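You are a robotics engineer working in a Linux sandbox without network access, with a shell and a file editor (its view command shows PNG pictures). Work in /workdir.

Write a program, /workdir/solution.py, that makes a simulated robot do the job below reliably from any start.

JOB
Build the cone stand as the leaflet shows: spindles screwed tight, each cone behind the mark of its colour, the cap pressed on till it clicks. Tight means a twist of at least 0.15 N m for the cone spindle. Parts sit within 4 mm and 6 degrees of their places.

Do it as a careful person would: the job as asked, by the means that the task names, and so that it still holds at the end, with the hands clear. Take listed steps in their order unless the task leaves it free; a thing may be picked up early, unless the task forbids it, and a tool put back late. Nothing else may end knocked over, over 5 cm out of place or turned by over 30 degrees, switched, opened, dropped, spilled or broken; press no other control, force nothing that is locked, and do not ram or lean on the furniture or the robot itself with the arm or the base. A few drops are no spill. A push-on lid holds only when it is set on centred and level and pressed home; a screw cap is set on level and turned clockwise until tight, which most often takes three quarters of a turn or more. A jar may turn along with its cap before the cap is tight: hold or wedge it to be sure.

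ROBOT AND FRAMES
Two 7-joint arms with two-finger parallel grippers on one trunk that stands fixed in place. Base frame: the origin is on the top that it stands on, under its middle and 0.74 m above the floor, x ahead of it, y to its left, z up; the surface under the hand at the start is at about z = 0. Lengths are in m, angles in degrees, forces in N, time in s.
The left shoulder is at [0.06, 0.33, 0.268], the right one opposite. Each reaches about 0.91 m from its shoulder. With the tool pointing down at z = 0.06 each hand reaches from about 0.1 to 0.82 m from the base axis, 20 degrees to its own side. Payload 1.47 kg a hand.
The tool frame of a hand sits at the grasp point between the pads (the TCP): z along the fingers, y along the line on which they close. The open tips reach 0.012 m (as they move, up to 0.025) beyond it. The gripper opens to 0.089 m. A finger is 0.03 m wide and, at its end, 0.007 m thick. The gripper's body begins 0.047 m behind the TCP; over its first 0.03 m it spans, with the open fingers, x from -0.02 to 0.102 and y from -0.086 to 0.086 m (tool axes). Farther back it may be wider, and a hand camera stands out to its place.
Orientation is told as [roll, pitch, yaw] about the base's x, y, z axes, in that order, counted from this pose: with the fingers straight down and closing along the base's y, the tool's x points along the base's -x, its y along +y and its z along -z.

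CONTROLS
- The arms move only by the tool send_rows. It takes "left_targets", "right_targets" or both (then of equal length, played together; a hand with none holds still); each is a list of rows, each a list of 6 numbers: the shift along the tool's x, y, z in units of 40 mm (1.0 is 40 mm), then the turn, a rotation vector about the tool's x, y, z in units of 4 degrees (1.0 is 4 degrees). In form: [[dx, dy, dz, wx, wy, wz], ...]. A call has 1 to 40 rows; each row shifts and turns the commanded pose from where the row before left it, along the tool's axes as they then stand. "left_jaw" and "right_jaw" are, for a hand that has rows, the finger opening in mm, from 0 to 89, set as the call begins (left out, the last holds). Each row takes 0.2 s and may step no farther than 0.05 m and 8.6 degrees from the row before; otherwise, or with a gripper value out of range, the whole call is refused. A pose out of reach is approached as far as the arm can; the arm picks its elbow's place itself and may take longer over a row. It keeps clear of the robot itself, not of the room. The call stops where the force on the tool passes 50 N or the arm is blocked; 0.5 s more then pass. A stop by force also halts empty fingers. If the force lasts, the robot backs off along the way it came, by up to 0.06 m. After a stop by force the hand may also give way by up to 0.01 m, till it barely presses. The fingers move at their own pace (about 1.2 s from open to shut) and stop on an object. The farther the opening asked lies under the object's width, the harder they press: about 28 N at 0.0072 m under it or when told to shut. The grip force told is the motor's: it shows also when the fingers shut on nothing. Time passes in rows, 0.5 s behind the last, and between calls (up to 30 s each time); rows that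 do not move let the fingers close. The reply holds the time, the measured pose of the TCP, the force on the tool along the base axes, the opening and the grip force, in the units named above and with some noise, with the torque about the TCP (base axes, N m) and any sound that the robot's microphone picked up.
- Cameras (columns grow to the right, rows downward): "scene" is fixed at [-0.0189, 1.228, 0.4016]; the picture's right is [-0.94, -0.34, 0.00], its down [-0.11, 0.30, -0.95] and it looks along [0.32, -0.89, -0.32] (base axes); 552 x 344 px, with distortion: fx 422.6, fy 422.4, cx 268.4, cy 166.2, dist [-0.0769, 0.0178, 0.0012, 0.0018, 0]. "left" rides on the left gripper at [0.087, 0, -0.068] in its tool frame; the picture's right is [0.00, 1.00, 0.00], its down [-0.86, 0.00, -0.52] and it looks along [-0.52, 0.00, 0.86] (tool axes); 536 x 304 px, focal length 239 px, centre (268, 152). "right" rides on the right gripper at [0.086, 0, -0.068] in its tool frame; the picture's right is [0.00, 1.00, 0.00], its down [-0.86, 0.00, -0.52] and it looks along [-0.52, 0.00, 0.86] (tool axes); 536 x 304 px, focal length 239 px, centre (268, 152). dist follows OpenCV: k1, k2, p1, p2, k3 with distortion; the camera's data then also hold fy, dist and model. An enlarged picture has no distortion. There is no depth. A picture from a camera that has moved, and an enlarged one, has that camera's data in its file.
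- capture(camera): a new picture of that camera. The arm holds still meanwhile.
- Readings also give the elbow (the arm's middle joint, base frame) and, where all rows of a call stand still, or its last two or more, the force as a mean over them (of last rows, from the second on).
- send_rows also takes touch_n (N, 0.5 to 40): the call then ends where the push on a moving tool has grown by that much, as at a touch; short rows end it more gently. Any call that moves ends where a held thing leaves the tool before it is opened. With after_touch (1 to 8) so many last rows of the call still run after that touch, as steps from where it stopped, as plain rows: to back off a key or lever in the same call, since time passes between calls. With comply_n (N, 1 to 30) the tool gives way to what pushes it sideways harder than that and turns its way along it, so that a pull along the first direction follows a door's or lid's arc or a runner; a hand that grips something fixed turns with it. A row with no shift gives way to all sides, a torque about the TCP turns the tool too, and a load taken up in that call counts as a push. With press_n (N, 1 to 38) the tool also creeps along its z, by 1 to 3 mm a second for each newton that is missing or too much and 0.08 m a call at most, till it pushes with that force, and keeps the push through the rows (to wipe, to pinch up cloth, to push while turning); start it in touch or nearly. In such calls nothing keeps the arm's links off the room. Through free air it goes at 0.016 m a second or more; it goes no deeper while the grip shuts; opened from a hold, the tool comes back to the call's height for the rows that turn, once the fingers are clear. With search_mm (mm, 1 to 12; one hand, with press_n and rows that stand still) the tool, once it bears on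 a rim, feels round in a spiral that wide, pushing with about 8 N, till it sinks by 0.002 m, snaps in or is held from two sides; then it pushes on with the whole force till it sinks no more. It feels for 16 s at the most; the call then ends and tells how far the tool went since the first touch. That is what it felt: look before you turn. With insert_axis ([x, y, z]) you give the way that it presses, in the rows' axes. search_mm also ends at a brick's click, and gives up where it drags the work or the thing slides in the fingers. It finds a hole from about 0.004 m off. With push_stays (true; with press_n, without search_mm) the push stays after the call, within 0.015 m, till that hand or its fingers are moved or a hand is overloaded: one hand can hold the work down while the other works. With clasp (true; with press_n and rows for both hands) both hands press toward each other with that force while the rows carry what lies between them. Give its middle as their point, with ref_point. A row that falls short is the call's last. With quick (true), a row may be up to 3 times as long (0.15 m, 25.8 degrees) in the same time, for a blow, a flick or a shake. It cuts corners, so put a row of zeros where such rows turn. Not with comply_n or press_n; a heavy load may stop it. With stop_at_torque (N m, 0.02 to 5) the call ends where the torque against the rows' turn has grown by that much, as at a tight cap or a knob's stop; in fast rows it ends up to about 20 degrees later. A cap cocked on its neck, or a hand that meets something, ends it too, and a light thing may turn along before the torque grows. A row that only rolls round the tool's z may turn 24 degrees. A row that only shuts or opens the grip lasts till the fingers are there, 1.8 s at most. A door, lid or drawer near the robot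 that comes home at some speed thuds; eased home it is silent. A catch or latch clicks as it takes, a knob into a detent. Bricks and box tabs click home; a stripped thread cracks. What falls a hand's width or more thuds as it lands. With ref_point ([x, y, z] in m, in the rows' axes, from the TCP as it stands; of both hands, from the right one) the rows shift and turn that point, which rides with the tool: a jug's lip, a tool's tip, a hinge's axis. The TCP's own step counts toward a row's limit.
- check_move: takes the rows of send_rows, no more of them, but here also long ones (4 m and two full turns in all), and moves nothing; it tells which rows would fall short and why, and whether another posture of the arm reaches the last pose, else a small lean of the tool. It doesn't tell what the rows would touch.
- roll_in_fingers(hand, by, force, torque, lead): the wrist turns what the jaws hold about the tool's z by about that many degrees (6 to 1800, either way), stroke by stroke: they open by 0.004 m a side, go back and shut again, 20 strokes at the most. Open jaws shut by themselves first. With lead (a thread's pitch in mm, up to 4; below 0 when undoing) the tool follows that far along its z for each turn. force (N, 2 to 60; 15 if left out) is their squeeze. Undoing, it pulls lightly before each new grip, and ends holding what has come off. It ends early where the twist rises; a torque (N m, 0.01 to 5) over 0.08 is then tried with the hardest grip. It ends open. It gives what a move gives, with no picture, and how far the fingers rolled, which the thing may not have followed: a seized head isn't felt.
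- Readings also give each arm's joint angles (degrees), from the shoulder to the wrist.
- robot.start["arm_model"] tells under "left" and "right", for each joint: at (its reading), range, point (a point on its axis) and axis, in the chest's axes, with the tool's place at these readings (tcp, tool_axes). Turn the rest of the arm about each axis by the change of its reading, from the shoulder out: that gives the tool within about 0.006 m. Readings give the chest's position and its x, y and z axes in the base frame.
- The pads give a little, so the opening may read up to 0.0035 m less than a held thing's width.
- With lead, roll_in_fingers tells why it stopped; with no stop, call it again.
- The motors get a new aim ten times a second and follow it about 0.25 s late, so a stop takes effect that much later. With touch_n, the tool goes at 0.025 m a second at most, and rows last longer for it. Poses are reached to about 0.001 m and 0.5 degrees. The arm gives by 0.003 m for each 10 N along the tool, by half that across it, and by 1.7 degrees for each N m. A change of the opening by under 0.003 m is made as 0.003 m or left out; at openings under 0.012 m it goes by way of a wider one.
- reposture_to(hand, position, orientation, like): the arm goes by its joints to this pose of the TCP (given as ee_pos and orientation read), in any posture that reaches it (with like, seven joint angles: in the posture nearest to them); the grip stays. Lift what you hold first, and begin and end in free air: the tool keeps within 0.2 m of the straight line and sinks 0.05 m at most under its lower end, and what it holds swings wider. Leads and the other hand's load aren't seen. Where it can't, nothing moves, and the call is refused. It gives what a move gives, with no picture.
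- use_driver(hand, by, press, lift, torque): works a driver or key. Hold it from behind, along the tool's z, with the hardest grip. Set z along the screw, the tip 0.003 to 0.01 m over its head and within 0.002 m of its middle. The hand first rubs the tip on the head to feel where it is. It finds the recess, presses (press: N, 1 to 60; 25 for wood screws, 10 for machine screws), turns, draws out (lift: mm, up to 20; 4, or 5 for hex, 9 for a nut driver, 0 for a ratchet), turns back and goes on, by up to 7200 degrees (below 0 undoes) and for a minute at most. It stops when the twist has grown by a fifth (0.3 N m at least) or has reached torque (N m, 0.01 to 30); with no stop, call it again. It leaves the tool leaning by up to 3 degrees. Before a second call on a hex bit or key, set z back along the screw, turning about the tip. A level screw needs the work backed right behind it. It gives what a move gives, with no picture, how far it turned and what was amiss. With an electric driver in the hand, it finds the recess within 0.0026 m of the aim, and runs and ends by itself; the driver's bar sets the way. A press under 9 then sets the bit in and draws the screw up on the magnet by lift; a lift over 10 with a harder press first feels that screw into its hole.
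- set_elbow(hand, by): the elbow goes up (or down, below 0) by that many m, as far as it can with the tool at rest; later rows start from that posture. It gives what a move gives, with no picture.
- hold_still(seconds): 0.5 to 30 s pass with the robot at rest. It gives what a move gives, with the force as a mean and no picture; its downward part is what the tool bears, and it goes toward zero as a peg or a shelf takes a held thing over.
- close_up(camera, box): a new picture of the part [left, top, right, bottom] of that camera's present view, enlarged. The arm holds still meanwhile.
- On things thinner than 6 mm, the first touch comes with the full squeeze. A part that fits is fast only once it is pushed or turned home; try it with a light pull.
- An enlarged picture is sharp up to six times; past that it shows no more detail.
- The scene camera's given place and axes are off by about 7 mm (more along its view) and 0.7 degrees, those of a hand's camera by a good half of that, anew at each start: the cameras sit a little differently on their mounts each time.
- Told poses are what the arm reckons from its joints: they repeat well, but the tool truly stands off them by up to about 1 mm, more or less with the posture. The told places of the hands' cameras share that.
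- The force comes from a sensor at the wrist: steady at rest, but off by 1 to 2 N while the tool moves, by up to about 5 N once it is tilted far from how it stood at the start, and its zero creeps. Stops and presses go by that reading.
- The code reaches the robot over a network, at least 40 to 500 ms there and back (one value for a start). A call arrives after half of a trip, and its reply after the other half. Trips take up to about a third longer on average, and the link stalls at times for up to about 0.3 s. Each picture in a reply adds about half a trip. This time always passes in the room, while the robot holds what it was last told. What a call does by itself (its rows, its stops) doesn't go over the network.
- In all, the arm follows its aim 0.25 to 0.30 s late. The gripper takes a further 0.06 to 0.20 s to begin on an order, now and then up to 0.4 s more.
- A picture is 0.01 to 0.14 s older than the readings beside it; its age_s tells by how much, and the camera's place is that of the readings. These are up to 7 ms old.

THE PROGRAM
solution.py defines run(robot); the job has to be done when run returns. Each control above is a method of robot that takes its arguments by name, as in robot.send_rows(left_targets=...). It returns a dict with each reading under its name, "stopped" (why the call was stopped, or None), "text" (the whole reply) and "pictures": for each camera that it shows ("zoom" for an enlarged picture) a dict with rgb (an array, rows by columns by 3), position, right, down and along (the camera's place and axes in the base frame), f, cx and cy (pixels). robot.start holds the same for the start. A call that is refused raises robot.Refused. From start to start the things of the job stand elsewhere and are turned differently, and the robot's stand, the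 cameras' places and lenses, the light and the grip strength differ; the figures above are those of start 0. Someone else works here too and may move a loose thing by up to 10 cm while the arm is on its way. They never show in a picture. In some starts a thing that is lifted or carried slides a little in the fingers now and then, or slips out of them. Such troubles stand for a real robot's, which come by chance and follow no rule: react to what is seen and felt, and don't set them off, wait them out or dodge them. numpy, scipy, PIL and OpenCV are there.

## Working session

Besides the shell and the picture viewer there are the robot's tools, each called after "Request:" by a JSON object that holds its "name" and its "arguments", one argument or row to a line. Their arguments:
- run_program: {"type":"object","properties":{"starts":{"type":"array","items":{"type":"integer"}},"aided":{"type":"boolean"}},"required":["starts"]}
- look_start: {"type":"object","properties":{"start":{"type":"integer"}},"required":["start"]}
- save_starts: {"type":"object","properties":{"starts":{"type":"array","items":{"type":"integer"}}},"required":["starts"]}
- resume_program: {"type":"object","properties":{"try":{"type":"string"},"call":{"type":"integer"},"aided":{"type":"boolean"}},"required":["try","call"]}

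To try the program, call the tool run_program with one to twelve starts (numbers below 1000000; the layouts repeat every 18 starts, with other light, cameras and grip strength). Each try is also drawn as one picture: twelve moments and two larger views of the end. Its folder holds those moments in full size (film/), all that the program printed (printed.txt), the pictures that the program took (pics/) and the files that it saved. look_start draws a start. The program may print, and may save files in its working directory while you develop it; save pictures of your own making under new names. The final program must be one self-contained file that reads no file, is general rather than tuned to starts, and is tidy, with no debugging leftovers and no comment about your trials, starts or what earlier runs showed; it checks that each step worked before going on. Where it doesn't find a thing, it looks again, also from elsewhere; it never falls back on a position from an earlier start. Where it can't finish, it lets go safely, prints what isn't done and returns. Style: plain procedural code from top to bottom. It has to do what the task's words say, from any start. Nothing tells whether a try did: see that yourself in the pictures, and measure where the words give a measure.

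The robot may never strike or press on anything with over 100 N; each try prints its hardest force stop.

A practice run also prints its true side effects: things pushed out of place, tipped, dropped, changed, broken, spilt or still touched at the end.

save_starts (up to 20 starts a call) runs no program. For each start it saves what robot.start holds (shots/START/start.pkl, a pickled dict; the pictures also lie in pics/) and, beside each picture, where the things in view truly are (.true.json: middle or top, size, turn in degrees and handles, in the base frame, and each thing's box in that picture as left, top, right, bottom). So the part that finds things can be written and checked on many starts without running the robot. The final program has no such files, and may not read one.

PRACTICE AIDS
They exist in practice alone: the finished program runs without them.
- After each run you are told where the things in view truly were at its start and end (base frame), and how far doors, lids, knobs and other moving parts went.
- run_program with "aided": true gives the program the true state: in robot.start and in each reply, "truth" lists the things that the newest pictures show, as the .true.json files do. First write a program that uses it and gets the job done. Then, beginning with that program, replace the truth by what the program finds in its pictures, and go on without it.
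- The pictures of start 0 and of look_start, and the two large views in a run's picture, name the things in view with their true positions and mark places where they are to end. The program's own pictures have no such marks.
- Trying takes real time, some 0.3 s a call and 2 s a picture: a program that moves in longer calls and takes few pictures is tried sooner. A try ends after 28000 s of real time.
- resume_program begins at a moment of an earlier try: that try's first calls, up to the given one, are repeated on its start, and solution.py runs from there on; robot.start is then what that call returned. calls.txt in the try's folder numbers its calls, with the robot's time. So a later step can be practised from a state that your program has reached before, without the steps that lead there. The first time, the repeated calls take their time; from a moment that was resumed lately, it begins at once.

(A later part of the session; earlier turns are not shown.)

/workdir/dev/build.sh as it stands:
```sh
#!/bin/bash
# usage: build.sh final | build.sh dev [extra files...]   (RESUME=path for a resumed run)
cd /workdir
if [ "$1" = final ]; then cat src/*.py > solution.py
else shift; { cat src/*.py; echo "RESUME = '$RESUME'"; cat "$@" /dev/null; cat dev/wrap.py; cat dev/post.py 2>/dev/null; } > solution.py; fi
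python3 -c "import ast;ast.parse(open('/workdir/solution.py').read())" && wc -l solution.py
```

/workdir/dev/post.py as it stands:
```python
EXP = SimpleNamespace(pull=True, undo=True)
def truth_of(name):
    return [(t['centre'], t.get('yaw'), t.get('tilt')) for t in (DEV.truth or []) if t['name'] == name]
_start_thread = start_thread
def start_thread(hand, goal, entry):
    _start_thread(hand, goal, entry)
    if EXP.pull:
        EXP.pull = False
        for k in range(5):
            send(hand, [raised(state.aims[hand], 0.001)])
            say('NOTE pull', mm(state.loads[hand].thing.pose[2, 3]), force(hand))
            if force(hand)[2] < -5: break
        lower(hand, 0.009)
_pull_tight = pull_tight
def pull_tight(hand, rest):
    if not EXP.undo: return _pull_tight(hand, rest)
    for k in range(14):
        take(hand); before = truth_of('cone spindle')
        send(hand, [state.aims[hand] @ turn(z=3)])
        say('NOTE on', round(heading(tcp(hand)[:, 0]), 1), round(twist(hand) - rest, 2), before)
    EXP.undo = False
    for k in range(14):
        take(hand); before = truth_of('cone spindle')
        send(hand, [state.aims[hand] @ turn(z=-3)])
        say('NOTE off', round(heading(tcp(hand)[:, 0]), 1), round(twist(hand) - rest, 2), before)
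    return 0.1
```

```bash
cd /workdir && cat src/55_look.py src/60_plan.py src/70_handle.py
```

```text
# ---------------------------------------------------------------- looking round

HIGH = 0.40


def home(hand, azimuth, radius):
    """A high pose, in this direction from the shoulder, from which the camera looks down on the table."""
    return (shift(*state.arms[hand].shoulder[:2], HIGH) @ turn(z=azimuth) @ shift(x=radius)
            @ turn(z=180) @ DOWN @ turn(y=15))


def bearing(hand, point):
    return heading(point - state.arms[hand].shoulder)


def look_from(hand, pose):
    travel(hand, pose)
    return take(hand)


def overlooks(hand, point):
    """Free poses from which the point is seen from above, each from another side."""
    radius = norm((point - state.arms[hand].shoulder)[:2])
    poses = (home(hand, bearing(hand, point) + swing, np.clip(radius + beyond, 0.22, 0.45))
             for swing, beyond in ((0, 0.03), (-30, 0.08), (30, 0.08), (0, -0.1), (-60, 0), (60, 0), (0, 0.2)))
    return (pose for pose in poses if is_free(hand, pose))


def find(kind, point, views):
    """Finds a thing of this kind in the views, to which more from round the point are added while it is in doubt."""
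    found = detect(kind, views)
    for pose in overlooks(state.main, point):
        if found and (len(views) > 1 or found[0].evidence > 0.7):
            break
        views.append(look_from(state.main, pose))
        found = detect(kind, views)
    if not found:
        raise Failed("no %s is to be seen" % kind)
    return found[0]


def rise(hand):
    """Goes straight up, above everything on the table."""
    if tcp(hand)[2, 3] < HIGH - 0.01:
        move(hand, raised(tcp(hand), HIGH - tcp(hand)[2, 3]))


def find_again(thing):
    for hand in HANDS:
        rise(hand)
    put(thing, find(thing.kind, middle(thing), []).pose)
    thing.lost = False


def put(thing, pose):
    """Gives the thing a new pose, and takes along what is built on it."""
    for rider in state.things:
        if rider.carrier is thing:
            put(rider, pose @ inv(thing.pose) @ rider.pose)
    thing.pose = pose


def notice_changes(view):
    """Follows the loose things that the view shows to have been moved. Tells whether there were any."""
    changed = False
    for thing in standing_things():
        if thing.kind in GRIPS and not thing.carrier:
            sighting = match_resting(new_thing(thing.kind, thing.pose), view, 0.006)
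            if sighting.share > 0.5 and sighting.support < 0.35:
                thing.lost = True
                found = [t for t in detect(thing.kind, [view]) if 0.01 < norm(middle(t) - middle(thing)) < 0.13]
                thing.lost = False
                if found and found[0].evidence > 0.6:
                    thing.pose, changed = found[0].pose, True
    return changed


def viewpoint(hand, point, distance, swing, off_axis=18):
    """The upright tool pose that has the point before its camera, turned by `swing` from facing the arm."""
    yaw = heading(point - state.arms[hand].shoulder) + 180 + swing
    ray = distance * np.array([-np.sin(np.radians(off_axis)), 0, np.cos(np.radians(off_axis))])
    return shift(*point) @ turn(z=yaw) @ DOWN @ shift(*-(state.mounts[hand][:3, 3] + ray))


def is_free(hand, pose):
    angles = posture(hand, pose)
    return (angles is not None and awkwardness(angles) < 3
            and path_clearance(hand, angles, line_of(pose, raised(pose, 0.15), 0.03)) > 0.025)


def calibrate(hand, thing, views):
    """Looks at a still thing from several sides and finds its pose together with the camera's true mount."""
    sightings, prior, told = [], thing.pose, state.mounts[hand]
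    for distance, swing, off_axis in views:
        pose = viewpoint(hand, middle(thing), distance, swing, off_axis)
        if not is_free(hand, pose):
            continue
        travel(hand, pose)
        view = take(hand, features(thing), 0.02)
        before = thing.pose
        sighting = match(thing, view, shift(*middle(thing)), [0.01, 0.01, 0.01, 0.5, 0.5, 3], [0.014, 0.014, 0, 0, 0, 0])
        thing.pose = before
        if sighting.support > 0.45:
            close = np.abs(sighting.misses) < 1.5
            sighting.points, sighting.planes = sighting.points[close], sighting.planes[close]
            sightings.append(sighting)
            state.mounts[hand] = told
            solve(thing, prior, sightings, shift(*middle(thing)), resting_spread(thing), 0.02,
                  [0.002, 0.002, 0.005, 0.3, 0.3, 0.3], 0.0003)
    if len(sightings) < 3:
        raise Failed("the %s could not be measured" % thing.kind)


def park(hand):
    """Draws the hand in and turns it away from the work; the less the room lets it turn, the higher it goes."""
    away = 1 if hand == "left" else -1
    for azimuth, lift in ((70, 0), (35, 0.1), (0, 0.2), (-35, 0.2)):
        way = [home(hand, a, 0.2) for a in np.linspace(bearing(hand, tcp(hand)[:3, 3]), away * azimuth, 6)]
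        if all(is_free(hand, pose) for pose in way):
            travel(hand, way[-1])
            return move_freely(hand, raised(way[-1], lift))


def find_base():
    """Looks down with both hands, first from the directions in which they stand."""
    views, first = [], {hand: bearing(hand, tcp(hand)[:3, 3]) for hand in HANDS}
    for hand in HANDS:
        rise(hand)
    for part, radius in ((1, 0.27), (0.5, 0.24), (0, 0.24), (1, 0.33)):
        views += [look_from(hand, home(hand, part * first[hand], radius)) for hand in HANDS]
        found = detect("base", views)
        if found and found[0].evidence > 0.6:
            return found[0]
    raise Failed("no base is to be seen")


def survey():
    """Finds the kit, chooses the hand that builds, and measures how its camera sits."""
    state.things = []
    base = state.base = find_base()
    state.things.append(base)
    hand = state.main = min(HANDS, key=lambda h: norm(middle(base) - state.arms[h].shoulder))
    idle = other(hand)
    travel(idle, home(idle, bearing(idle, tcp(idle)[:3, 3]), 0.2))

    views, behind = [], apply(base.pose, [0, 0.14, 0])
    leaflet = find("leaflet", behind, views)
    backdrop = shift(*leaflet.pose[:2, 3]) @ turn(z=heading(base.pose[:, 0]))
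    state.things += [leaflet, new_thing("backdrop", backdrop)]
    park(idle)
    for side in (-0.26, 0.28):
        views += [look_from(hand, pose) for pose in itertools.islice(overlooks(hand, apply(base.pose, [side, 0.03, 0])), 1)]
    for kind in ("red cone", "yellow cone", "rack", "dish", "dish", "bar",
                 "lower pole", "upper pole", "spindle", "spindle", "cap"):
        state.things.append(find(kind, behind, views))
    state.area = ConvexHull([middle(thing)[:2] for thing in state.things if thing.kind in GRIPS])

    calibrate(hand, base, [(0.33, 0, 15), (0.3, 80, 25), (0.3, -80, 25), (0.2, -50, 15), (0.2, 0, 25), (0.2, 50, 15)])
    for thing in state.things[1:]:
        if thing.kind != "backdrop":
            match_resting(thing, max(views, key=lambda view: outline(thing, view).share))
    state.red_side = red_side(base, views)


def red_side(base, views):
    """On which side of the base's middle its red mark lies: -1 or 1."""
    votes = 0
    for view, side in itertools.product(views, (-1, 1)):
        pixel = project(view, apply(base.pose, np.array([side * MARK_X, MARK_Y, SLAB_TOP]) / 1000))
        if inside(view, pixel):
            x, y = pixel.round().astype(int)
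            votes += side * (int(colour_mask(view, "red")[y, x]) - int(colour_mask(view, "yellow")[y, x]))
    if not votes:
        raise Failed("the colours of the marks could not be told")
    return np.sign(votes)


# ---------------------------------------------------------------- choosing grasps

def grip(width, upright, lying=(), spin=20, slant=45):
    """A thing's width, and the heights along its axis at which it is taken when upright and when lying."""
    return SimpleNamespace(width=width / 1000, upright=np.array(upright) / 1000, lying=np.array(lying) / 1000,
                           spin=spin, slant=slant)


GRIPS = {"dish": grip(24, [10], slant=25),
         "spindle": grip(22, [73], [45, 62, 28, 10]),
         "red cone": grip(52, [132], [95, 120, 70]),
         "yellow cone": grip(52, [132], [95, 120, 70]),
         "lower pole": grip(16, [126, 138], [100, 75, 125], spin=90),
         "upper pole": grip(16, [120], [95, 70, 120], spin=90),
         "bar": grip(24, [13], spin=180, slant=25),
         "cap": grip(25, [13], [9])}
TILTS = (0, 10, 20, 30, 37, 45, 55, 65, 75, 90, 105, 120)
BACK_OFF = 0.085


def padded_hand(opening):
    spheres = hand_balls(opening)
    spheres[spheres[:, 3] > 0.01, 3] += 0.004
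    return spheres


def hand_room(pose, opening, width, room, own):
    """The least room round the hand at a grasp or a release, and on its ways there and away."""
    opened, back = padded_hand(opening), pose @ shift(z=-BACK_OFF)
    least = min(clearance(moved_balls(pose, opened), room + own), clearance(moved_balls(pose, hand_balls(width)), room))
    for way, obstacles in ((line_of(pose, back), room + own), (line_of(back, raised(back, 0.2), 0.02), room),
                           (line_of(pose, raised(pose, 0.2)), room)):
        if least > 0:
            least = min(least, clearance(moved_balls(way, opened), obstacles))
    return least


def stance(hand, pose, hover, things):
    """How awkward the arm is at the pose, and its joint angles at the hover before it; None if it cannot."""
    found = postures(hand, pose)
    if not len(found):
        return None
    cost = awkwardness(found) + np.abs(found[:, 6]) / 200
    body = moved_balls(pose, HAND_BODY[HAND_BODY[:, 2] > -0.16])
    room = things + solids([TABLE, MAST, state.arms[other(hand)].column])
    for k in np.argsort(cost)[:24:3]:
        links = arm_balls(hand, found[k])
        if clearance(links, room) < 0.015 or ball_clearance(body, links[:7]) < 0.005:
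            continue
        angles = posture(hand, hover, found[k])
        if angles is not None and np.abs(angles - found[k]).max() < 60:
            return SimpleNamespace(cost=cost[k], angles=angles)
    return None


def surroundings(thing):
    """The other things, the same with the robot's fixed parts, and all of that with the table."""
    things = solids([t for t in standing_things() if t is not thing])
    return things, things + solids(fixtures()), things + solids(fixtures() + [TABLE])


def crowding(pose, opening, others):
    return 3 * max(0, 1 - clearance(moved_balls(pose, padded_hand(opening)), others) / 0.012)


def pickups(thing):
    """Every way to take hold of the thing where it is, the best first."""
    spec, lying = GRIPS[thing.kind], lean(thing.pose) > 30
    things, others, room = surroundings(thing)
    own, found = solids([thing]), []
    for (rank, height), spin, tilt in itertools.product(enumerate(spec.lying if lying else spec.upright),
                                                        range(0, 360, spec.spin), {*TILTS, *np.negative(TILTS)}):
        frame = shift(z=height) @ turn(z=spin) @ DOWN @ turn(y=tilt)
        world = thing.pose @ frame
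        slant, roll = lean(world @ DOWN), np.degrees(np.arcsin(abs(world[2, 1])))
        if slant > spec.slant + 6 * lying + 0.5 or roll > 25:
            continue
        for margin, depth in itertools.product((0.008, 0.004), (0.011, 0.008, 0.0055, 0.003, 0.001, -0.001)):
            if lying and depth * abs(np.sin(np.radians(tilt))) + 0.012 * abs(np.cos(np.radians(tilt))) < 0.0028:
                continue
            grasp, opening = frame @ shift(z=depth - finger_tip(spec.width)), spec.width + 2 * margin
            pose = thing.pose @ grasp
            if hand_room(pose, opening, spec.width, room, own) < 0.0012:
                continue
            cost = (slant / 30 + roll / 10 + rank * 0.4 + (margin < 0.008) + crowding(pose, opening, others)
                    + 1.5 * sum(is_like(tried, pose, 0.02, angle) for tried in thing.tried for angle in (15, 50)))
            arm = stance(state.main, pose, pose @ shift(z=-BACK_OFF), things)
            if arm:
                found.append(SimpleNamespace(hand=state.main, grasp=grasp, opening=opening, tilt=tilt,
                                             angles=arm.angles, cost=cost + arm.cost))
            break
    return sorted(found, key=lambda pickup: pickup.cost)


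def best_transfer(thing, choices, goals, rise):
    """The best of the pickups with which the thing can be set down at one of the goal poses, or None."""
    things, others, room = surroundings(thing)
    width, best, known = GRIPS[thing.kind].width, None, {}
    for pickup, goal in itertools.product(choices, goals):
        if best and pickup.cost >= best.cost:
            break
        pose = goal @ pickup.grasp
        key = (pickup.hand, pickup.opening, *(pose[:3].ravel() * 2000).round())
        if key not in known:
            known[key] = None
            if lean(pose @ DOWN) < 70 and hand_room(pose, pickup.opening, width, room, []) > 0.0012:
                known[key] = stance(pickup.hand, pose, raised(pose, rise), things)
        if known[key]:
            cost = pickup.cost + known[key].cost + crowding(pose, pickup.opening, others) + lean(pose @ DOWN) / 60
            if not best or cost < best.cost:
                best = SimpleNamespace(pickup=pickup, goal=goal, rise=rise, angles=known[key].angles, cost=cost)
    return best


def open_spots(thing):
    """Bare places on the table among the kit's parts, those with most room and in easy reach first."""
    low, high = state.area.min_bound, state.area.max_bound
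    spots = np.mgrid[low[0]:high[0]:0.02, low[1]:high[1]:0.02].reshape(2, -1).T
    spots = spots[(spots @ state.area.equations[:, :2].T + state.area.equations[:, 2] < 0).all(1)]
    others = surroundings(thing)[1]
    room = np.array([min(clearance(np.array([[*spot, 0.01, 0]]), others, 0.12) + 0.04,
                         clearance(np.array([[*spot, 0.15, 0]]), others, 0.16)) for spot in spots])
    radius = norm(spots - state.arms[state.main].shoulder[:2], axis=1)
    cost = -room / 0.03 + np.maximum(np.abs(radius - 0.37) - 0.07, 0) / 0.03 + norm(spots - middle(thing)[:2], axis=1) / 0.2
    chosen = []
    for k in np.argsort(cost):
        if room[k] > 0.08 and all(norm(spots[k] - spot) > 0.07 for spot in chosen):
            chosen.append(spots[k])
    return chosen[:6]


def righting_cost(thing, pose):
    """How awkward the slanting grasp would be with which the thing, lying at this pose, can be stood up."""
    things, others, _ = surroundings(thing)
    grasp = shift(*middle(new_thing(thing.kind, pose))[:2], 0.03) @ turn(z=heading(pose[:, 2])) @ DOWN @ turn(y=30)
    arm = stance(state.main, grasp, grasp @ shift(z=-BACK_OFF), things)
    return arm.cost + 3 * crowding(grasp, 0.04, others) + 3 if arm else 20


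def plan_detour(thing, choices, rested):
    """A transfer to an open place from which the thing is easier to take, upright or as it lay; or None."""
    as_it_lay = shift(*-middle(new_thing(thing.kind, rested))[:2]) @ rested
    plans = []
    for rank, spot in enumerate(open_spots(thing)):
        turns = [shift(*spot) @ turn(z=yaw) for yaw in range(0, 360, 20)]
        ways = [(0, turns)]
        if lean(rested) > 30:
            ways += [(righting_cost(thing, pose @ as_it_lay), [pose @ as_it_lay]) for pose in turns]
        for later, goals in sorted(ways, key=lambda way: way[0])[:7]:
            plan = best_transfer(thing, choices[:40], goals, 0.04)
            if plan:
                plan.cost = max(plan.cost, later) + 0.2 * later + 0.3 * rank
                plans.append(plan)
        if plans and rank > 1:
            break
    return min(plans, key=lambda plan: plan.cost, default=None)


# ---------------------------------------------------------------- taking and setting down

def look_at(hand, thing, span):
    """Measures a resting thing anew. If it is not where it was, it counts as lost."""
    before = thing.pose
    sighting = match_resting(thing, take(hand, features(thing)), span)
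    if sighting.shown < 20:
        thing.pose = before
    elif sighting.support < 0.4:
        thing.pose, thing.lost = before, True
        raise Failed("the %s is not where it was" % thing.kind)


def pick(thing, pickup):
    """Takes hold of the thing, looking at it again on the way down, and lifts it clear."""
    hand, planned = pickup.hand, middle(thing)
    thing.tried.append(thing.pose @ pickup.grasp)
    travel(hand, thing.pose @ pickup.grasp @ shift(z=-BACK_OFF), pickup.angles)
    set_jaw(hand, pickup.opening)
    if notice_changes(take(hand)):
        raise Failed("something has been moved")
    look_at(hand, thing, 0.012)
    if norm(middle(thing) - planned) > 0.005:
        thing.tried.pop()
        raise Failed("the %s has shifted" % thing.kind)
    if not can_move(hand, thing.pose @ pickup.grasp):
        raise Failed("the arm cannot come at the %s that way" % thing.kind)

    state.retreats[hand] = tcp(hand)
    for back, step in ((0.045, 0.005), (0, 0.003)):
        goal = thing.pose @ pickup.grasp @ shift(z=-back)
        if move(hand, goal, step, touch_n=5)["stopped"] or apart(tcp(hand), goal) > 0.003:
            raise Failed("the fingers met something on the way to the %s" % thing.kind)
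        seen = thing.pose
        look_at(hand, thing, 0.004)
        if not back and apart(seen, thing.pose) > 0.002:
            move(hand, thing.pose @ pickup.grasp, 0.002, touch_n=5)
    set_jaw(hand, 0)
    if abs(gap(hand) - GRIPS[thing.kind].width) > 0.006:
        set_jaw(hand, pickup.opening)
        thing.lost = True
        raise Failed("the fingers did not close on the %s" % thing.kind)

    # The pads centre the thing and square it up, all but its pitch between them.
    pads = shift(z=finger_tip(gap(hand)) - 0.008)
    off = inv(thing.pose @ pickup.grasp @ pads) @ tcp(hand) @ pads
    grasp = pickup.grasp @ pads @ shift(off[0, 3], 0, off[2, 3]) @ turn(y=rotation_vector(off)[1]) @ inv(pads)
    state.loads[hand] = SimpleNamespace(hand=hand, thing=thing, grasp=grasp, opening=pickup.opening,
                                        rested=thing.pose, cost=0, tries=0)
    taken, state.retreats[hand] = tcp(hand), None
    if move(hand, raised(taken, 0.04), 0.005, touch_n=15)["stopped"]:
        move(hand, taken, 0.003, touch_n=15)
        let_go(hand)
        raise Failed("the %s does not come up freely" % thing.kind)
    thing.tried.pop()


def measure_load(hand):
    """Finds how the held thing sits between the fingers now. Tells whether it could be made out."""
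    load = state.loads[hand]
    thing, before = load.thing, load.thing.pose
    pads = tcp(hand) @ shift(z=finger_tip(gap(hand)) - 0.008)
    view, best = take(hand, features(thing), 0.015), None
    for spread, span in (([0.0007, 0.0002, 0.0004, 0.2, 0.6, 0.2], [0.001, 0, 0, 0, 0, 0]),
                         ([0.003, 0.0003, 0.003, 0.7, 4, 0.5], [0.006, 0, 0.006, 0, 6, 0]),
                         ([0.008, 0.0005, 0.010, 1.5, 12, 1], [0.012, 0, 0.018, 0, 20, 0])):
        thing.pose = before
        sighting = match(thing, view, pads, spread, span)
        if not best or sighting.support > best.support + 0.07:
            best = sighting
        if best.support > 0.9:
            break
    thing.pose = best.pose if best.support > 0.45 else before
    load.grasp = inv(thing.pose) @ tcp(hand)
    return best.support > 0.45


def lower(hand, by, push=3):
    """Goes down, slowly at the end, till it has come that far or pushes with that force. Tells which."""
    start = state.aims[hand]
    slow = raised(start, -max(0, by - 0.011))
    poses = line_of(start, slow, 0.003)[1:] + line_of(slow, raised(start, -by), 0.001)[1:]
    return bool(send(hand, poses, touch_n=push)["stopped"])


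def let_go(hand):
    load, state.loads[hand] = state.loads[hand], None
    set_jaw(hand, load.opening)
    state.retreats[hand] = tcp(hand) @ shift(z=-BACK_OFF)


def retreat(hand):
    """Draws the hand back from where it worked. A held thing that will not come along is let go."""
    load, pose = state.loads[hand], state.retreats[hand]
    if pose is None:
        return
    if load and move(hand, pose, 0.003, touch_n=6)["stopped"]:
        load.thing.lost = True
        let_go(hand)
    pose, state.retreats[hand] = state.retreats[hand], None
    move_freely(hand, pose, step=0.015)


def set_down(hand, plan):
    """Sets the held thing on a bare place of the table."""
    load = state.loads[hand]
    thing = load.thing
    travel(hand, raised(plan.goal @ load.grasp, plan.rise), plan.angles)
    state.retreats[hand] = tcp(hand)
    measure_load(hand)
    if not move(hand, raised(plan.goal @ load.grasp, 0.008), 0.004, touch_n=4)["stopped"]:
        if not lower(hand, 0.011, 2):
            lower(hand, 0.011, 2)
    thing.pose = shift(*(thing.pose - plan.goal)[:2, 3]) @ plan.goal
    thing.detours += 1
    let_go(hand)
    retreat(hand)
    look_at(hand, thing, 0.012)


def put_aside(hand):
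    """Frees the hand: what it holds goes to an open place or, failing that, back to where it was taken."""
    load = state.loads[hand]
    if load:
        back = SimpleNamespace(goal=load.rested, rise=0.04, angles=None)
        set_down(hand, plan_detour(load.thing, [load], load.rested) or back)
```

```bash
cd /workdir && cat src/80_job.py dev/wrap.py tmp/lg.sh
```

```text
# ---------------------------------------------------------------- putting parts in their places

def fit(carrier, height, entry):
    """What a part sits on, at which height, and how far above that it first meets it (in mm)."""
    return SimpleNamespace(carrier=carrier, height=height / 1000, entry=entry / 1000)


FITS = {"dish": fit("base", SLAB_TOP, 24), "spindle": fit("base", 32, 10),
        "red cone": fit("base", 20, 107), "yellow cone": fit("base", 20, 107),
        "lower pole": fit("base", SLAB_TOP, 34), "upper pole": fit("lower pole", 122, 28),
        "bar": fit("upper pole", 140, 24), "cap": fit("upper pole", 156, 8)}
LOOK_HEIGHT = 0.045


def carrier_of(kind):
    return all_of(FITS[kind].carrier)[0]


def place_of(kind, side):
    """The pose that the part is to have, with its x axis along the base."""
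    carrier = carrier_of(kind).pose
    quarter = 90 * round(heading((inv(carrier) @ state.base.pose)[:, 0]) / 90)
    return carrier @ turn(z=quarter) @ shift(side * STUD_X / 1000, 0, FITS[kind].height)


def part_at(kind, side):
    return next((thing for thing in all_of(kind) if thing.carrier and thing.side == side), None)


def plan_fitting(thing, choices, side):
    """The best way to bring the thing to its place with one of these grasps, or None."""
    place = place_of(thing.kind, side)
    goals = [place @ turn(z=spin) for spin in range(0, 360, GRIPS[thing.kind].spin)]
    plan = best_transfer(thing, [choice for choice in choices if choice.hand == state.main], goals,
                         FITS[thing.kind].entry + LOOK_HEIGHT)
    if plan:
        plan.spin = inv(place) @ plan.goal
    return plan


def make_room(kind):
    """Moves a part to an open place now if the hand could hardly come at it beside the finished stand."""
    thing = all_of(kind)[0]
    state.things.append(new_thing("finished stand", state.base.pose))
    later = [pickup for pickup in pickups(thing) if pickup.hand == state.main and pickup.cost < 6]
    state.things.pop()
    plan = not later and plan_detour(thing, pickups(thing), thing.pose)
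    if plan:
        pick(thing, plan.pickup)
        set_down(plan.pickup.hand, plan)


def take_part(kind, side):
    """Gets a part into the hand so that it can go to its place, setting it up anew if that is easier."""
    for hand, load in state.loads.items():
        if load:
            load.tries += 1
            plan = measure_load(hand) and load.tries < 3 and plan_fitting(load.thing, [load], side)
            if plan and plan.cost < 6 and load.thing.kind == kind:
                return plan
            put_aside(hand)
    for _ in range(4):
        options = [(thing, pickups(thing)) for thing in all_of(kind) if not thing.carrier and not thing.lost]
        plans = [(plan.cost, thing, plan, True) for thing, choices in options
                 for plan in [plan_fitting(thing, choices, side)] if plan]
        if all(cost > 5 for cost, *_ in plans):
            plans += [(plan.cost + 0.5 + 3 * thing.detours, thing, plan, False) for thing, choices in options
                      for plan in [plan_detour(thing, choices, thing.pose)] if plan]
        if not plans:
            break
        _, thing, plan, is_direct = min(plans, key=lambda entry: entry[0])
        pick(thing, plan.pickup)
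        if is_direct:
            return plan
        set_down(plan.pickup.hand, plan)
    raise Failed("there is no way to take the %s" % kind)


def step_aside(hand, thing):
    """Moves the hand sideways, if need be, till its load does not hide the thing."""
    load, start, options = state.loads[hand], state.aims[hand], []
    for side in (0, 0.04, -0.04, 0.08, -0.08):
        pose = start @ shift(y=side)
        angles = posture(hand, pose, joints(hand))
        if not side or (angles is not None and path_clearance(hand, angles, line_of(start, pose)) > 0.012):
            load.thing.pose = pose @ inv(load.grasp)
            options.append((min(outline(thing, blank_view(hand, pose)).share, 0.45), -abs(side), side))
    check_load(hand)
    if max(options)[2]:
        move(hand, start @ shift(y=max(options)[2]))


def measure_carrier(hand, kind):
    """Measures anew what a part of this kind is to sit on."""
    carrier = carrier_of(kind)
    before, points = carrier.pose, features(carrier)
    if carrier is state.base:
        frame, spread = before, [0.002, 0.002, 0, 0, 0, 0.7]
    else:
        frame, spread = state.base.pose @ shift(z=0.035), [0.0005, 0.0005, 0.0005, 0.7, 0.7, 1.2]
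    view = take(hand, points[points[:, 2] > points[:, 2].max() - 0.06], 0.025)
    sighting = match(carrier, view, frame, spread, [0.006, 0.006, 0, 0, 0, 0])
    measured, carrier.pose = carrier.pose, before
    if sighting.shown >= 30 and sighting.support < 0.4:
        state.base.lost = True
        raise Failed("the %s is not where it was" % carrier.kind)
    if sighting.shown >= 30:
        put(carrier, measured)


def hops(hand, goal, entry):
    """Lowers the held part at its place and tells how far it got past the rim.

    Asked again, it lifts the part and tries the likeliest spot that is left.
    """
    load = state.loads[hand]
    thing = load.thing
    spots = np.mgrid[-0.005:0.005:41j, -0.005:0.005:41j].reshape(2, -1).T
    sight = (middle(thing) - (tcp(hand) @ state.mounts[hand])[:3, 3])[:2]
    along = spots @ sight / norm(sight)
    chance = np.exp(-0.5 * ((spots ** 2).sum(1) - 0.6 * along ** 2) / 0.001 ** 2)
    if move(hand, raised(goal, entry + 0.005) @ load.grasp, 0.005, touch_n=5)["stopped"]:
        raise Failed("the %s met something above its place" % thing.kind)
    for _ in range(40):
        offset = spots[cv2.blur(chance.reshape(41, 41), (3, 3)).argmax()]
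        height = max(thing.pose[2, 3] - goal[2, 3], entry - 0.001) + 0.002
        over = shift(*offset, height) @ goal @ load.grasp
        send(hand, [raised(state.aims[hand], 0.002), over, over])
        lower(hand, height - entry + 0.006)
        landed = (thing.pose - goal)[:3, 3]
        if landed[2] > entry + 0.004:
            raise Failed("the %s met something above its place" % thing.kind)
        yield entry - landed[2]
        chance *= 1 - 0.9 * np.exp(-(norm(spots - landed[:2], axis=1) / 0.0007) ** 4)
    raise Failed("the %s does not go into its place" % thing.kind)


def slide_home(hand, goal, entry):
    """Finds the hole or peg with the held part and lets the part down to its seat, giving way where it sticks."""
    thing = state.loads[hand].thing
    rest = steady_force(hand)
    next(sunk for sunk in hops(hand, goal, entry) if sunk > 0.004)
    for _ in range(8):
        lower(hand, max(thing.pose[2, 3] - goal[2, 3], 0) + 0.002, 4)
        if thing.pose[2, 3] - goal[2, 3] < 0.003:
            return
        push = steady_force(hand) - rest
        move(hand, shift(*np.clip(push[:2] / 3000, -0.001, 0.001), 0.001) @ tcp(hand))
    raise Failed("the %s jams above its place" % thing.kind)


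def settle_in(thing, side):
    """Looks, from up to three sides, whether a part that is not in sight elsewhere sits in its place."""
    hand, kind = state.main, thing.kind
    place = place_of(kind, side)
    for pose in itertools.chain([None], itertools.islice(overlooks(hand, place[:3, 3]), 2)):
        if pose is not None:
            travel(hand, pose)
        probe = new_thing(kind, place)
        spread = [0.001, 0.001, 0.004, 1, 1, 2 * (GRIPS[kind].spin >= 90)]
        sighting = match(probe, take(hand, features(probe)), place, spread, [0.002, 0.002, 0.008, 0, 0, 0])
        off = inv(place) @ probe.pose
        highest = 0.004 + (FITS[kind].entry if kind in ("spindle", "cap") else 0)
        if sighting.shown >= 40 and sighting.support > 0.5 and off[2, 3] < highest and lean(off) < 5:
            thing.pose, thing.carrier, thing.side, thing.lost = place, carrier_of(kind), side, False
            return True
    return False


def put_on(kind, side):
    hand, entry = state.main, FITS[kind].entry
    plan = take_part(kind, side)
    load = state.loads[hand]
    planned = plan.goal @ load.grasp
    travel(hand, raised(planned, plan.rise), plan.angles)
    if not measure_load(hand):
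        raise Failed("the %s cannot be made out between the fingers" % kind)
    step_aside(hand, carrier_of(kind))
    measure_carrier(hand, kind)
    goal = place_of(kind, side) @ plan.spin
    if not is_like(goal @ load.grasp, planned, 0.008, 4):
        raise Failed("the %s has slid between the fingers, or its place has shifted" % kind)
    state.retreats[hand] = raised(goal @ load.grasp, plan.rise)
    move_freely(hand, state.retreats[hand])
    if kind == "spindle":
        start_thread(hand, goal, entry)
    elif kind == "cap":
        push_on(hand, goal, entry)
    else:
        slide_home(hand, goal, entry)
    let_go(hand)
    load.thing.lost = True
    retreat(hand)
    if not settle_in(load.thing, side):
        raise Failed("the %s is not seen in its place" % kind)


# ---------------------------------------------------------------- screwing and pressing

PITCH = 0.00125
TIGHT = 0.15


def start_thread(hand, goal, entry):
    """Sets the held spindle over its stud, where the thread keeps it upright."""
    next(sunk for sunk in hops(hand, goal, entry) if sunk > 0.002)
    lower(hand, 0.003)


def sweep(hand, centre, room, sign):
    """How far the hand can turn that way about its own axis."""
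    arm, angle = state.arms[hand], 0
    while abs(angle) < 110:
        further = angle + 10 * sign
        if (abs(joints(hand)[6] + further * arm.signs[6] * arm.tool[2, 2]) > 150
                or clearance(moved_balls(centre @ turn(z=further), hand_balls(0.03)), room) < 0.012):
            break
        angle = further
    return angle


def roll(hand, centre, end, step, pitch=0.0, **options):
    """Turns the hand about its axis to this angle from the centre pose. Tells whether something stopped it."""
    start = rotation_vector(inv(centre) @ state.aims[hand])[2]
    poses = [centre @ turn(z=angle) @ shift(z=(angle - start) * pitch / 360)
             for angle in np.linspace(start, end, int(abs(end - start) / step) + 2)]
    return bool(send(hand, poses, **options)["stopped"])


def twist(hand):
    return state.reading[hand + "_moment"][2]


def pull_tight(hand, rest):
    """Turns on in small steps. Returns the twist that two of the readings reached."""
    twists = [0, 0]
    for _ in range(14):
        send(hand, [state.aims[hand] @ turn(z=3)])
        twists = sorted(twists + [twist(hand) - rest])
        if twists[-2] > 1.6 * TIGHT:
            break
    return twists[-2]


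def tighten(spindle):
    """Screws the spindle down stroke by stroke, till the twist is well above what the job asks."""
    hand = state.main
    pickup = next((p for p in pickups(spindle) if p.hand == hand and p.tilt == 0), None)
    if not pickup:
        raise Failed("the hand cannot come at the spindle from above")
    spindle.tried.append(spindle.pose @ pickup.grasp)
    travel(hand, spindle.pose @ pickup.grasp @ shift(z=-BACK_OFF), pickup.angles)
    set_jaw(hand, pickup.opening)
    measure_carrier(hand, "spindle")
    centre, state.retreats[hand] = spindle.pose @ pickup.grasp, tcp(hand)
    if move(hand, centre, 0.005, touch_n=5)["stopped"] or apart(tcp(hand), centre) > 0.003:
        raise Failed("the fingers met something on the way to the spindle")
    first, last = (sweep(hand, centre, surroundings(spindle)[2], sign) for sign in (-1, 1))
    turned, is_down, wanted = 0, False, 1.4 * TIGHT
    while last - first > 45 and turned < 4000:
        roll(hand, centre, first, 23)
        act("hold_still", seconds=0.5)
        rest, reached = twist(hand), 0
        set_jaw(hand, 0)
        if gap(hand) < 0.012:
            spindle.carrier, spindle.lost = None, True
            raise Failed("the spindle is not between the fingers")
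        if is_down:
            reached, wanted = pull_tight(hand, rest), max(wanted - 0.01, 1.1 * TIGHT)
            is_down = reached > TIGHT / 2
        else:
            is_down = roll(hand, centre, last, 14, PITCH, stop_at_torque=0.1)
        turned += last - first
        set_jaw(hand, 0.028)
        state.retreats[hand] = tcp(hand) @ shift(z=-BACK_OFF)
        if reached > wanted:
            print("spindle tight at %.2f N m" % reached)
            return retreat(hand)
    raise Failed("the spindle does not get tight")


def has_clicked():
    sounds = [line for line in state.reading["text"].splitlines() if line.startswith("heard")]
    return any("snap" in line or "click" in line for line in sounds)


def push_down(hand, thing, most):
    """Pushes down millimetre by millimetre, up to that force. A click marks the thing as done."""
    rest = force(hand)[2]
    for _ in range(30):
        send(hand, [raised(state.aims[hand], -0.001)])
        thing.done |= has_clicked()
        if force(hand)[2] - rest > (min(most, 12) if thing.done else most):
            break
    send(hand, [raised(tcp(hand), 0.0005)])


def push_on(hand, goal, entry):
    """Sets the held cap on the pole's tip and pushes it as hard as the fingers hold it."""
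    cap = state.loads[hand].thing
    for sunk in hops(hand, goal, entry):
        if sunk > 0.0015:
            push_down(hand, cap, 15)
            if cap.done or cap.pose[2, 3] - goal[2, 3] < entry / 2:
                return


def press_home(cap):
    """Presses on the cap with the shut fingertips till it clicks."""
    hand = state.main
    yaw = bearing(hand, middle(cap)) + 180
    over = shift(*middle(cap)[:2], top(cap) + finger_tip(0) + 0.01) @ turn(z=yaw) @ DOWN
    travel(hand, raised(over, 0.04))
    set_jaw(hand, 0)
    state.retreats[hand] = tcp(hand)
    move(hand, over, 0.005, touch_n=3)
    lower(hand, 0.009)
    push_down(hand, cap, 32)
    retreat(hand)
    if not cap.done:
        raise Failed("no click was heard")


# ---------------------------------------------------------------- the job

def begin(robot):
    vars(state).clear()
    state.robot, state.reading, state.things, state.greys = robot, robot.start, [], {}
    state.loads, state.retreats = dict.fromkeys(HANDS), dict.fromkeys(HANDS)
    state.aims = {hand: tcp(hand) for hand in HANDS}
    state.arms = {hand: straight_arm(robot.start["arm_model"][hand], robot.start["chest position"]) for hand in HANDS}
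    state.mounts = {hand: mount_of(hand, robot.start["pictures"][hand]) for hand in HANDS}
    state.lenses = {hand: new_view(hand, robot.start["pictures"][hand]) for hand in HANDS}
    state.red_side = 1


def open_steps():
    """The leaflet's steps that are not done yet, in its order."""
    steps = [("dish", -1), ("dish", 1), ("spindle", -1), ("spindle", 1), ("yellow cone", -state.red_side),
             ("red cone", state.red_side), ("lower pole", 0), ("upper pole", 0), ("bar", 0), ("cap", 0)]
    return [step for step in steps if not (part_at(*step) and part_at(*step).done)]


def recover(kind, side=None):
    """Takes the hands out of the work, and finds the base and the parts of this kind again if they are lost."""
    for hand in HANDS:
        if state.retreats[hand] is not None and not state.loads[hand]:
            set_jaw(hand, max(gap(hand), 0.03))
        retreat(hand)
    for thing in [state.base] + all_of(kind):
        may_be_in = thing.kind == kind and side is not None and not part_at(kind, side)
        if thing.lost and not (may_be_in and settle_in(thing, side)):
            find_again(thing)


def prepare(kind):
    recover(kind)
    for hand in HANDS:
        put_aside(hand)
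    make_room(kind)


def do_step(kind, side):
    recover(kind, side)
    if not part_at(kind, side):
        put_on(kind, side)
    part = part_at(kind, side)
    if kind == "spindle":
        tighten(part)
    if kind == "cap" and not part.done:
        press_home(part)
    part.done = True


def persist(tries, action, *arguments):
    """Does the action, beginning anew when it fails. Tells whether it was done."""
    for _ in range(tries):
        try:
            action(*arguments)
            return True
        except Failed as trouble:
            print("Trouble: %s." % trouble)
    return False


def inspect():
    """Looks over the stand. A part that is not seen in its place counts as not done."""
    hand = state.main
    views = [look_from(hand, pose) for pose in itertools.islice(overlooks(hand, middle(state.base)), 3)]
    for part in state.things:
        if part.carrier:
            sightings = [match_resting(new_thing(part.kind, part.pose), view, 0.004) for view in views]
            supports = [sighting.support for sighting in sightings if sighting.share > 0.3]
            if supports and max(supports) < 0.3:
                part.carrier, part.lost, part.done = None, True, False


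def stand_back(hand):
    """Lets go of what is still held and takes the hand clear of the work."""
    retreat(hand)
    put_aside(hand)
    rise(hand)
    if hand == state.main:
        park(hand)


def build():
    for _ in range(2):
        while open_steps():
            if not persist(8, do_step, *open_steps()[0]):
                return
        persist(2, inspect)
        if not open_steps():
            return


def run(robot):
    begin(robot)
    if persist(3, survey):
        for kind in ("bar", "cap"):
            persist(3, prepare, kind)
        build()
        for hand in HANDS:
            persist(3, stand_back, hand)
    for kind, side in open_steps():
        print("Not done: the %s%s." % (kind, ("", " on the second stud", " on the first stud")[side]))


# ======================= development wrapper (not part of the final program) =======================
import os, pickle, time, traceback, json, glob, copy, sys
np.set_printoptions(precision=4, suppress=True, linewidth=220)
DEV = SimpleNamespace(calls=0, views=[], truth=None, log=None, t0=time.time(), shots=0)
def say(*a):
    DEV.log.write(' '.join(str(x) for x in a) + '\n'); DEV.log.flush()
def mm(v): return np.round(np.asarray(v, float) * 1000, 1)
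def prt(*a):
    say('PRINT', *a); sys.stdout.write(' '.join(str(x) for x in a) + '\n')
print = prt
_act = act
def act(control, **k):
    DEV.calls += 1
    hand = k.get('hand') or k.get('camera') or ('left' if 'left_targets' in k else 'right' if 'right_targets' in k else getattr(state, 'main', 'left'))
    short = {a: (len(b) if a.endswith('targets') else np.round(b, 3).tolist() if a != 'like' else np.round(b).astype(int).tolist()) for a, b in k.items() if a not in ('hand', 'camera', 'box', 'position', 'orientation')}
    try: r = _act(control, **k)
    except Failed as e:
        say(f'#{DEV.calls} {control} {short} REFUSED {e}'); raise
    if r.get('truth') is not None: DEV.truth = r['truth']
    extra = ' | '.join(l for l in r['text'].split('\n') if l.strip() and not l.startswith(('time_s', 'left_', 'right_', 'chest', 'left joints', 'right joints', 'truth')))
    if 'left_ee_pos' in r:
        say(f"#{DEV.calls} t{r['time_s']:.0f} {control[:6]} {hand[0]} {str(short).replace(hand + '_', '').replace(chr(39), '')} p{mm(r[hand + '_ee_pos'])} F{r[hand + '_contact_force']} M{r[hand + '_moment']} g{r[hand + '_finger_gap'] * 1e3:.1f}", ('q' + str(joints(hand).round().astype(int))) if control == 'reposture_to' else '', 'STOP ' + r['stopped'] if r['stopped'] else '', extra[:400])
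    elif control == 'check_move' and 'every row' not in extra: say(f'#{DEV.calls} check', extra[:400])
    return r
_new_view = new_view
def new_view(hand, picture):
    v = _new_view(hand, picture); v.n = len(DEV.views)
    DEV.views.append(v.n)
    pickle.dump(dict(hand=hand, tool=v.tool, f=v.f, rgb=np.asarray(picture['rgb']), centre=v.centre, robot=v.robot, mount=state.mounts[hand], call=DEV.calls,
                     truth=DEV.truth, things=[(t.kind, t.pose, t.lost, bool(t.carrier)) for t in state.things], gap=gap(hand), load=state.loads[hand] and (state.loads[hand].thing.kind, state.loads[hand].grasp)), open(f'v{v.n:03d}.pkl', 'wb'))
    return v
def overlay(thing, view, sighting, text):
    im = np.ascontiguousarray(view.rgb.astype(np.uint8)[:, :, ::-1])
    o = outline(thing, view)
    for p in project(view, apply(thing.pose, o.points)): cv2.circle(im, (int(p[0] * 8), int(p[1] * 8)), 8, (255, 0, 255), -1, cv2.LINE_AA, 3)
    close = np.abs(sighting.misses) < max(1, 0.0007 / sighting.pixel)
    for p in project(view, apply(thing.pose, sighting.points[close])): cv2.circle(im, (int(p[0] * 8), int(p[1] * 8)), 8, (0, 255, 0), -1, cv2.LINE_AA, 3)
    cv2.putText(im, text, (3, 14), 0, .45, (0, 0, 0), 3); cv2.putText(im, text, (3, 14), 0, .45, (255, 255, 255), 1)
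    cv2.imwrite(f'o{DEV.shots:03d}.jpg', im); DEV.shots += 1
_match = match
def match(thing, view, frame, spread, span=None):
    before = thing.pose
    s = _match(thing, view, frame, spread, span)
    if view.f > 250 or state.loads[view.hand]:
        d = inv(frame) @ thing.pose @ inv(before) @ frame
        say(f'   match o{DEV.shots} v{view.n} {thing.kind} sup {s.support:.2f} n {s.shown} share {s.share:.2f} d {mm(d[:3, 3])} {rotation_vector(d).round(1)} at {mm(thing.pose[:3, 3])}')
        overlay(thing, view, s, f'o{DEV.shots} v{view.n} {thing.kind} {s.support:.2f}')
    return s
def checkpoint(tag):
    keep = {k: v for k, v in vars(state).items() if k not in ('robot', 'reading')}
    pickle.dump((keep, DEV.calls), open(f'c{DEV.calls:03d}.pkl', 'wb'))
    say(f'CHECKPOINT {DEV.calls} {tag} real {time.time() - DEV.t0:.0f}')
def wrap(name, before=None, after=None):
    inner = globals()[name]
    def outer(*a, **k):
        if before: before(*a, **k)
        r = inner(*a, **k)
        if after: after(r, *a, **k)
        return r
    globals()[name] = outer
wrap('pick', lambda t, p: say('PLAN pick', t.kind, p.hand, 'tilt', p.tilt, 'cost', round(p.cost, 1), 'at', mm(t.pose[:3, 3]), 'lean', round(lean(t.pose)), p.angles.round()))
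wrap('set_down', lambda h, p: say('DETOUR to', mm(p.goal[:3, 3]), 'lean', round(lean(p.goal)), 'cost', round(p.cost, 1), p.angles.round()))
wrap('do_step', None, lambda r, k, s: checkpoint('done ' + k))
wrap('survey', None, lambda r: checkpoint('surveyed'))
wrap('tighten', lambda s: checkpoint('before tighten'))
wrap('press_home', lambda s: checkpoint('before press'))
wrap('let_go', lambda h: say('   seated', state.loads[h].thing.kind, mm(state.loads[h].thing.pose[:3, 3]), 'lean', round(lean(state.loads[h].thing.pose), 1)))
wrap('find_again', None, lambda r, t: say('NOTE found', t.kind, mm(t.pose[:3, 3]), 'lean', round(lean(t.pose))))
wrap('pull_tight', None, lambda r, h, rest: say('NOTE twist', round(r, 3), 'rest', rest))
wrap('sweep', None, lambda r, *a: say('   stroke', r))
_match_resting = match_resting
def match_resting(thing, view, span=0.012):
    s = _match_resting(thing, view, span)
    if span == 0.004 and view.f < 250: say('NOTE inspect', view.n, thing.kind, 'sup', round(s.support, 2), 'share', round(s.share, 2), mm(thing.pose[:3, 3]))
    return s
_hops = hops
def hops(hand, goal, entry):
    for sunk in _hops(hand, goal, entry):
        say('   rim' , mm((state.loads[hand].thing.pose - goal)[:2, 3]), 'sunk', mm(sunk), force(hand))
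        yield sunk
def layout_of(start):
    return int(np.argmin([norm(np.r_[d['left_ee_pos'], d['right_ee_pos']] - np.r_[start['left_ee_pos'], start['right_ee_pos']]) for d in (pickle.load(open(f'/workdir/shots/{s}/start.pkl', 'rb')) for s in range(18))]))
def restore(robot):
    keep, DEV.calls = pickle.load(open(RESUME, 'rb'))
    vars(state).update(keep); state.robot = robot; state.reading = robot.start
    for t in state.things:
        t.pieces = SHAPES[t.kind]
        t.detours = getattr(t, 'detours', 0)
        if not hasattr(t, 'tried'):
            t.tried, t.done = [], bool(t.carrier)
            t.side = int(round((inv(state.base.pose) @ t.pose)[0, 3] / 0.085)) if t.carrier else None
    if 'left_ee_pos' not in robot.start: act('hold_still', seconds=0.5)
_run = run
def run(robot):
    DEV.log = open('log.txt', 'w')
    try:
        if RESUME:
            restore(robot); resumed()
        else: _run(robot)
    except Exception:
        say(traceback.format_exc()); sys.stdout.write(traceback.format_exc())
    finally:
        say('END real', round(time.time() - DEV.t0), 'calls', DEV.calls, 'views', len(DEV.views))
#!/bin/bash
# condensed log: lg.sh rundir [from-regex] 
grep -E "match|PLAN|DETOUR|rim|  in |seated|stud|stroke|CHECK|PRINT|STOP|REFUSED|check|END|heard|sound|click|thud|crack|NOTE" $1/log.txt | sed -E 's/ +/ /g; s/\[ /[/g; s/ \]/]/g; s/; the commanded pose.*//; s/\(the readings are from after the stop\)//' | cut -c1-${W:-190}
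```

```bash
cd /workdir && dev/build.sh dev && nproc && free -g
```

```text
1903 solution.py
2
               total        used        free      shared  buff/cache   available
Mem:               3           0           3           0           0           3
Swap:              0           0           0
```

Request:
{"name": "run_program", "arguments": {
  "starts": [8,10],
  "aided": true
}}

```text
start 8: the program ran to its end; ended at 208 s after 273 calls; force stops 0; side effects: ts cap is still touched; picture: runs/017_start8/film.png
truly, at the start (base frame, m): cone dish middle [0.155, 0.216, 0.007], turned -88.0 degrees; thread cone middle [0.407, -0.18, 0.084], turned -14.0 degrees; cone dish middle [0.399, 0.136, 0.007], turned -99.0 degrees; thread cone middle [0.407, -0.04, 0.084], turned -163.0 degrees; lower pole middle [0.385, -0.275, 0.087], turned -90.0 degrees; upper pole middle [0.385, -0.365, 0.094], turned -90.0 degrees; thread guide bar middle [0.186, -0.532, 0.008], turned 34.0 degrees; cone spindle middle [0.254, -0.362, 0.01], turned 149.0 degrees; cone spindle middle [0.205, -0.414, 0.048], turned 22.0 degrees; pole cap middle [0.109, -0.258, 0.009], turned 29.0 degrees; leaflet middle [0.603, -0.12, 0.133], turned -95.0 degrees; base foam middle [0.29, -0.695, 0.012], turned 0.0 degrees; latex layer middle [0.29, -0.783, 0.012], turned 0.0 degrees; cone stand base middle [0.225, -0.15, 0.026], turned -90.0 degrees; pocket spring middle [0.355, -0.874, 0.05], turned 70.0 degrees; pocket spring middle [0.355, -0.958, 0.05], turned 0.0 degrees
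truly, at the end (base frame, m): cone dish middle [0.155, 0.216, 0.007], turned -88.0 degrees; thread cone middle [0.407, -0.18, 0.084], turned -14.0 degrees; cone dish middle [0.399, 0.136, 0.007], turned -99.0 degrees; thread cone middle [0.407, -0.04, 0.084], turned -163.0 degrees; lower pole middle [0.385, -0.275, 0.087], turned -90.0 degrees; upper pole middle [0.385, -0.365, 0.094], turned -90.0 degrees; thread guide bar middle [0.186, -0.532, 0.008], turned 34.0 degrees; cone spindle middle [0.254, -0.362, 0.01], turned 149.0 degrees; cone spindle middle [0.205, -0.414, 0.048], turned 22.0 degrees; pole cap middle [0.141, 0.092, 0.303], turned 39.0 degrees; cone stand base middle [0.225, -0.15, 0.026], turned -90.0 degrees
Trouble: the right hand did not get where it should (out of reach).
Trouble: the right hand did not get where it should (out of reach).
Trouble: the right hand did not get where it should (out of reach).
Trouble: the right hand did not get where it should (out of reach).
Trouble: the right hand did not get where it should (out of reach).
Trouble: the right hand did not get where it should (out of reach).
Trouble: the right hand did not get where it should (out of reach).
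Trouble: the right hand did not get where it should (out of reach).
Trouble: the right hand did not get where it should (out of reach).
Trouble: the right hand did not get where it should (out of reach).
Trouble: the right hand did not get where it should (out of reach).
Trouble: the right hand did not get where it should (out of reach).
Trouble: the right hand did not get where it should (out of reach).
Trouble: the right hand did not get where it should (out of reach).
Not done: the dish on the first stud.
Not done: the dish on the second stud.
Not done: the spindle on the first stud.
Not done: the spindle on the second stud.
Not done: the yellow cone on the first stud.
Not done: the red cone on the second stud.
Not done: the lower pole.
Not done: the upper pole.
Not done: the bar.
Not done: the cap.

start 10: the program ran to its end; ended at 744 s after 645 calls; force stops 0; side effects: none; picture: runs/017_start10/film.png
truly, at the start (base frame, m): cone dish middle [0.09, 0.084, 0.007], turned -130.0 degrees; thread cone middle [0.393, -0.065, 0.084], turned 41.0 degrees; cone dish middle [0.219, 0.199, 0.007], turned 170.0 degrees; thread cone middle [0.301, 0.03, 0.084], turned 65.0 degrees; lower pole middle [0.467, -0.134, 0.087], turned -45.0 degrees; upper pole middle [0.53, -0.198, 0.094], turned -45.0 degrees; thread guide bar middle [0.596, -0.335, 0.008], turned 55.0 degrees; cone spindle middle [0.423, -0.273, 0.01], turned -102.0 degrees; cone spindle middle [0.495, -0.251, 0.01], turned -41.0 degrees; pole cap middle [0.288, -0.386, 0.009], turned 27.0 degrees; leaflet middle [0.549, 0.066, 0.133], turned -48.0 degrees; cone stand base middle [0.265, -0.159, 0.026], turned -45.0 degrees; base foam middle [0.696, -0.499, 0.012], turned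 45.0 degrees
truly, at the end (base frame, m): cone dish middle [0.325, -0.22, 0.025], turned 179.0 degrees; thread cone middle [0.393, -0.065, 0.084], turned 41.0 degrees; cone dish middle [0.204, -0.1, 0.025], turned 152.0 degrees; thread cone middle [0.301, 0.03, 0.084], turned 65.0 degrees; lower pole middle [0.467, -0.134, 0.087], turned -45.0 degrees; upper pole middle [0.53, -0.198, 0.094], turned -45.0 degrees; thread guide bar middle [0.596, -0.335, 0.008], turned 55.0 degrees; cone spindle middle [0.204, -0.1, 0.079], turned 56.0 degrees; cone spindle middle [0.44, -0.348, 0.01], turned -163.0 degrees; pole cap middle [0.288, -0.386, 0.009], turned 27.0 degrees
spindle tight at 0.28 N m
Trouble: no clear way for the right hand.
Trouble: the spindle does not go into its place.
Trouble: no clear way for the right hand.
Trouble: no clear way for the right hand.
Trouble: no clear way for the right hand.
Trouble: no clear way for the right hand.
Trouble: no clear way for the right hand.
Trouble: no clear way for the right hand.
Not done: the spindle on the second stud.
Not done: the yellow cone on the first stud.
Not done: the red cone on the second stud.
Not done: the lower pole.
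Not done: the upper pole.
Not done: the bar.
Not done: the cap.
```

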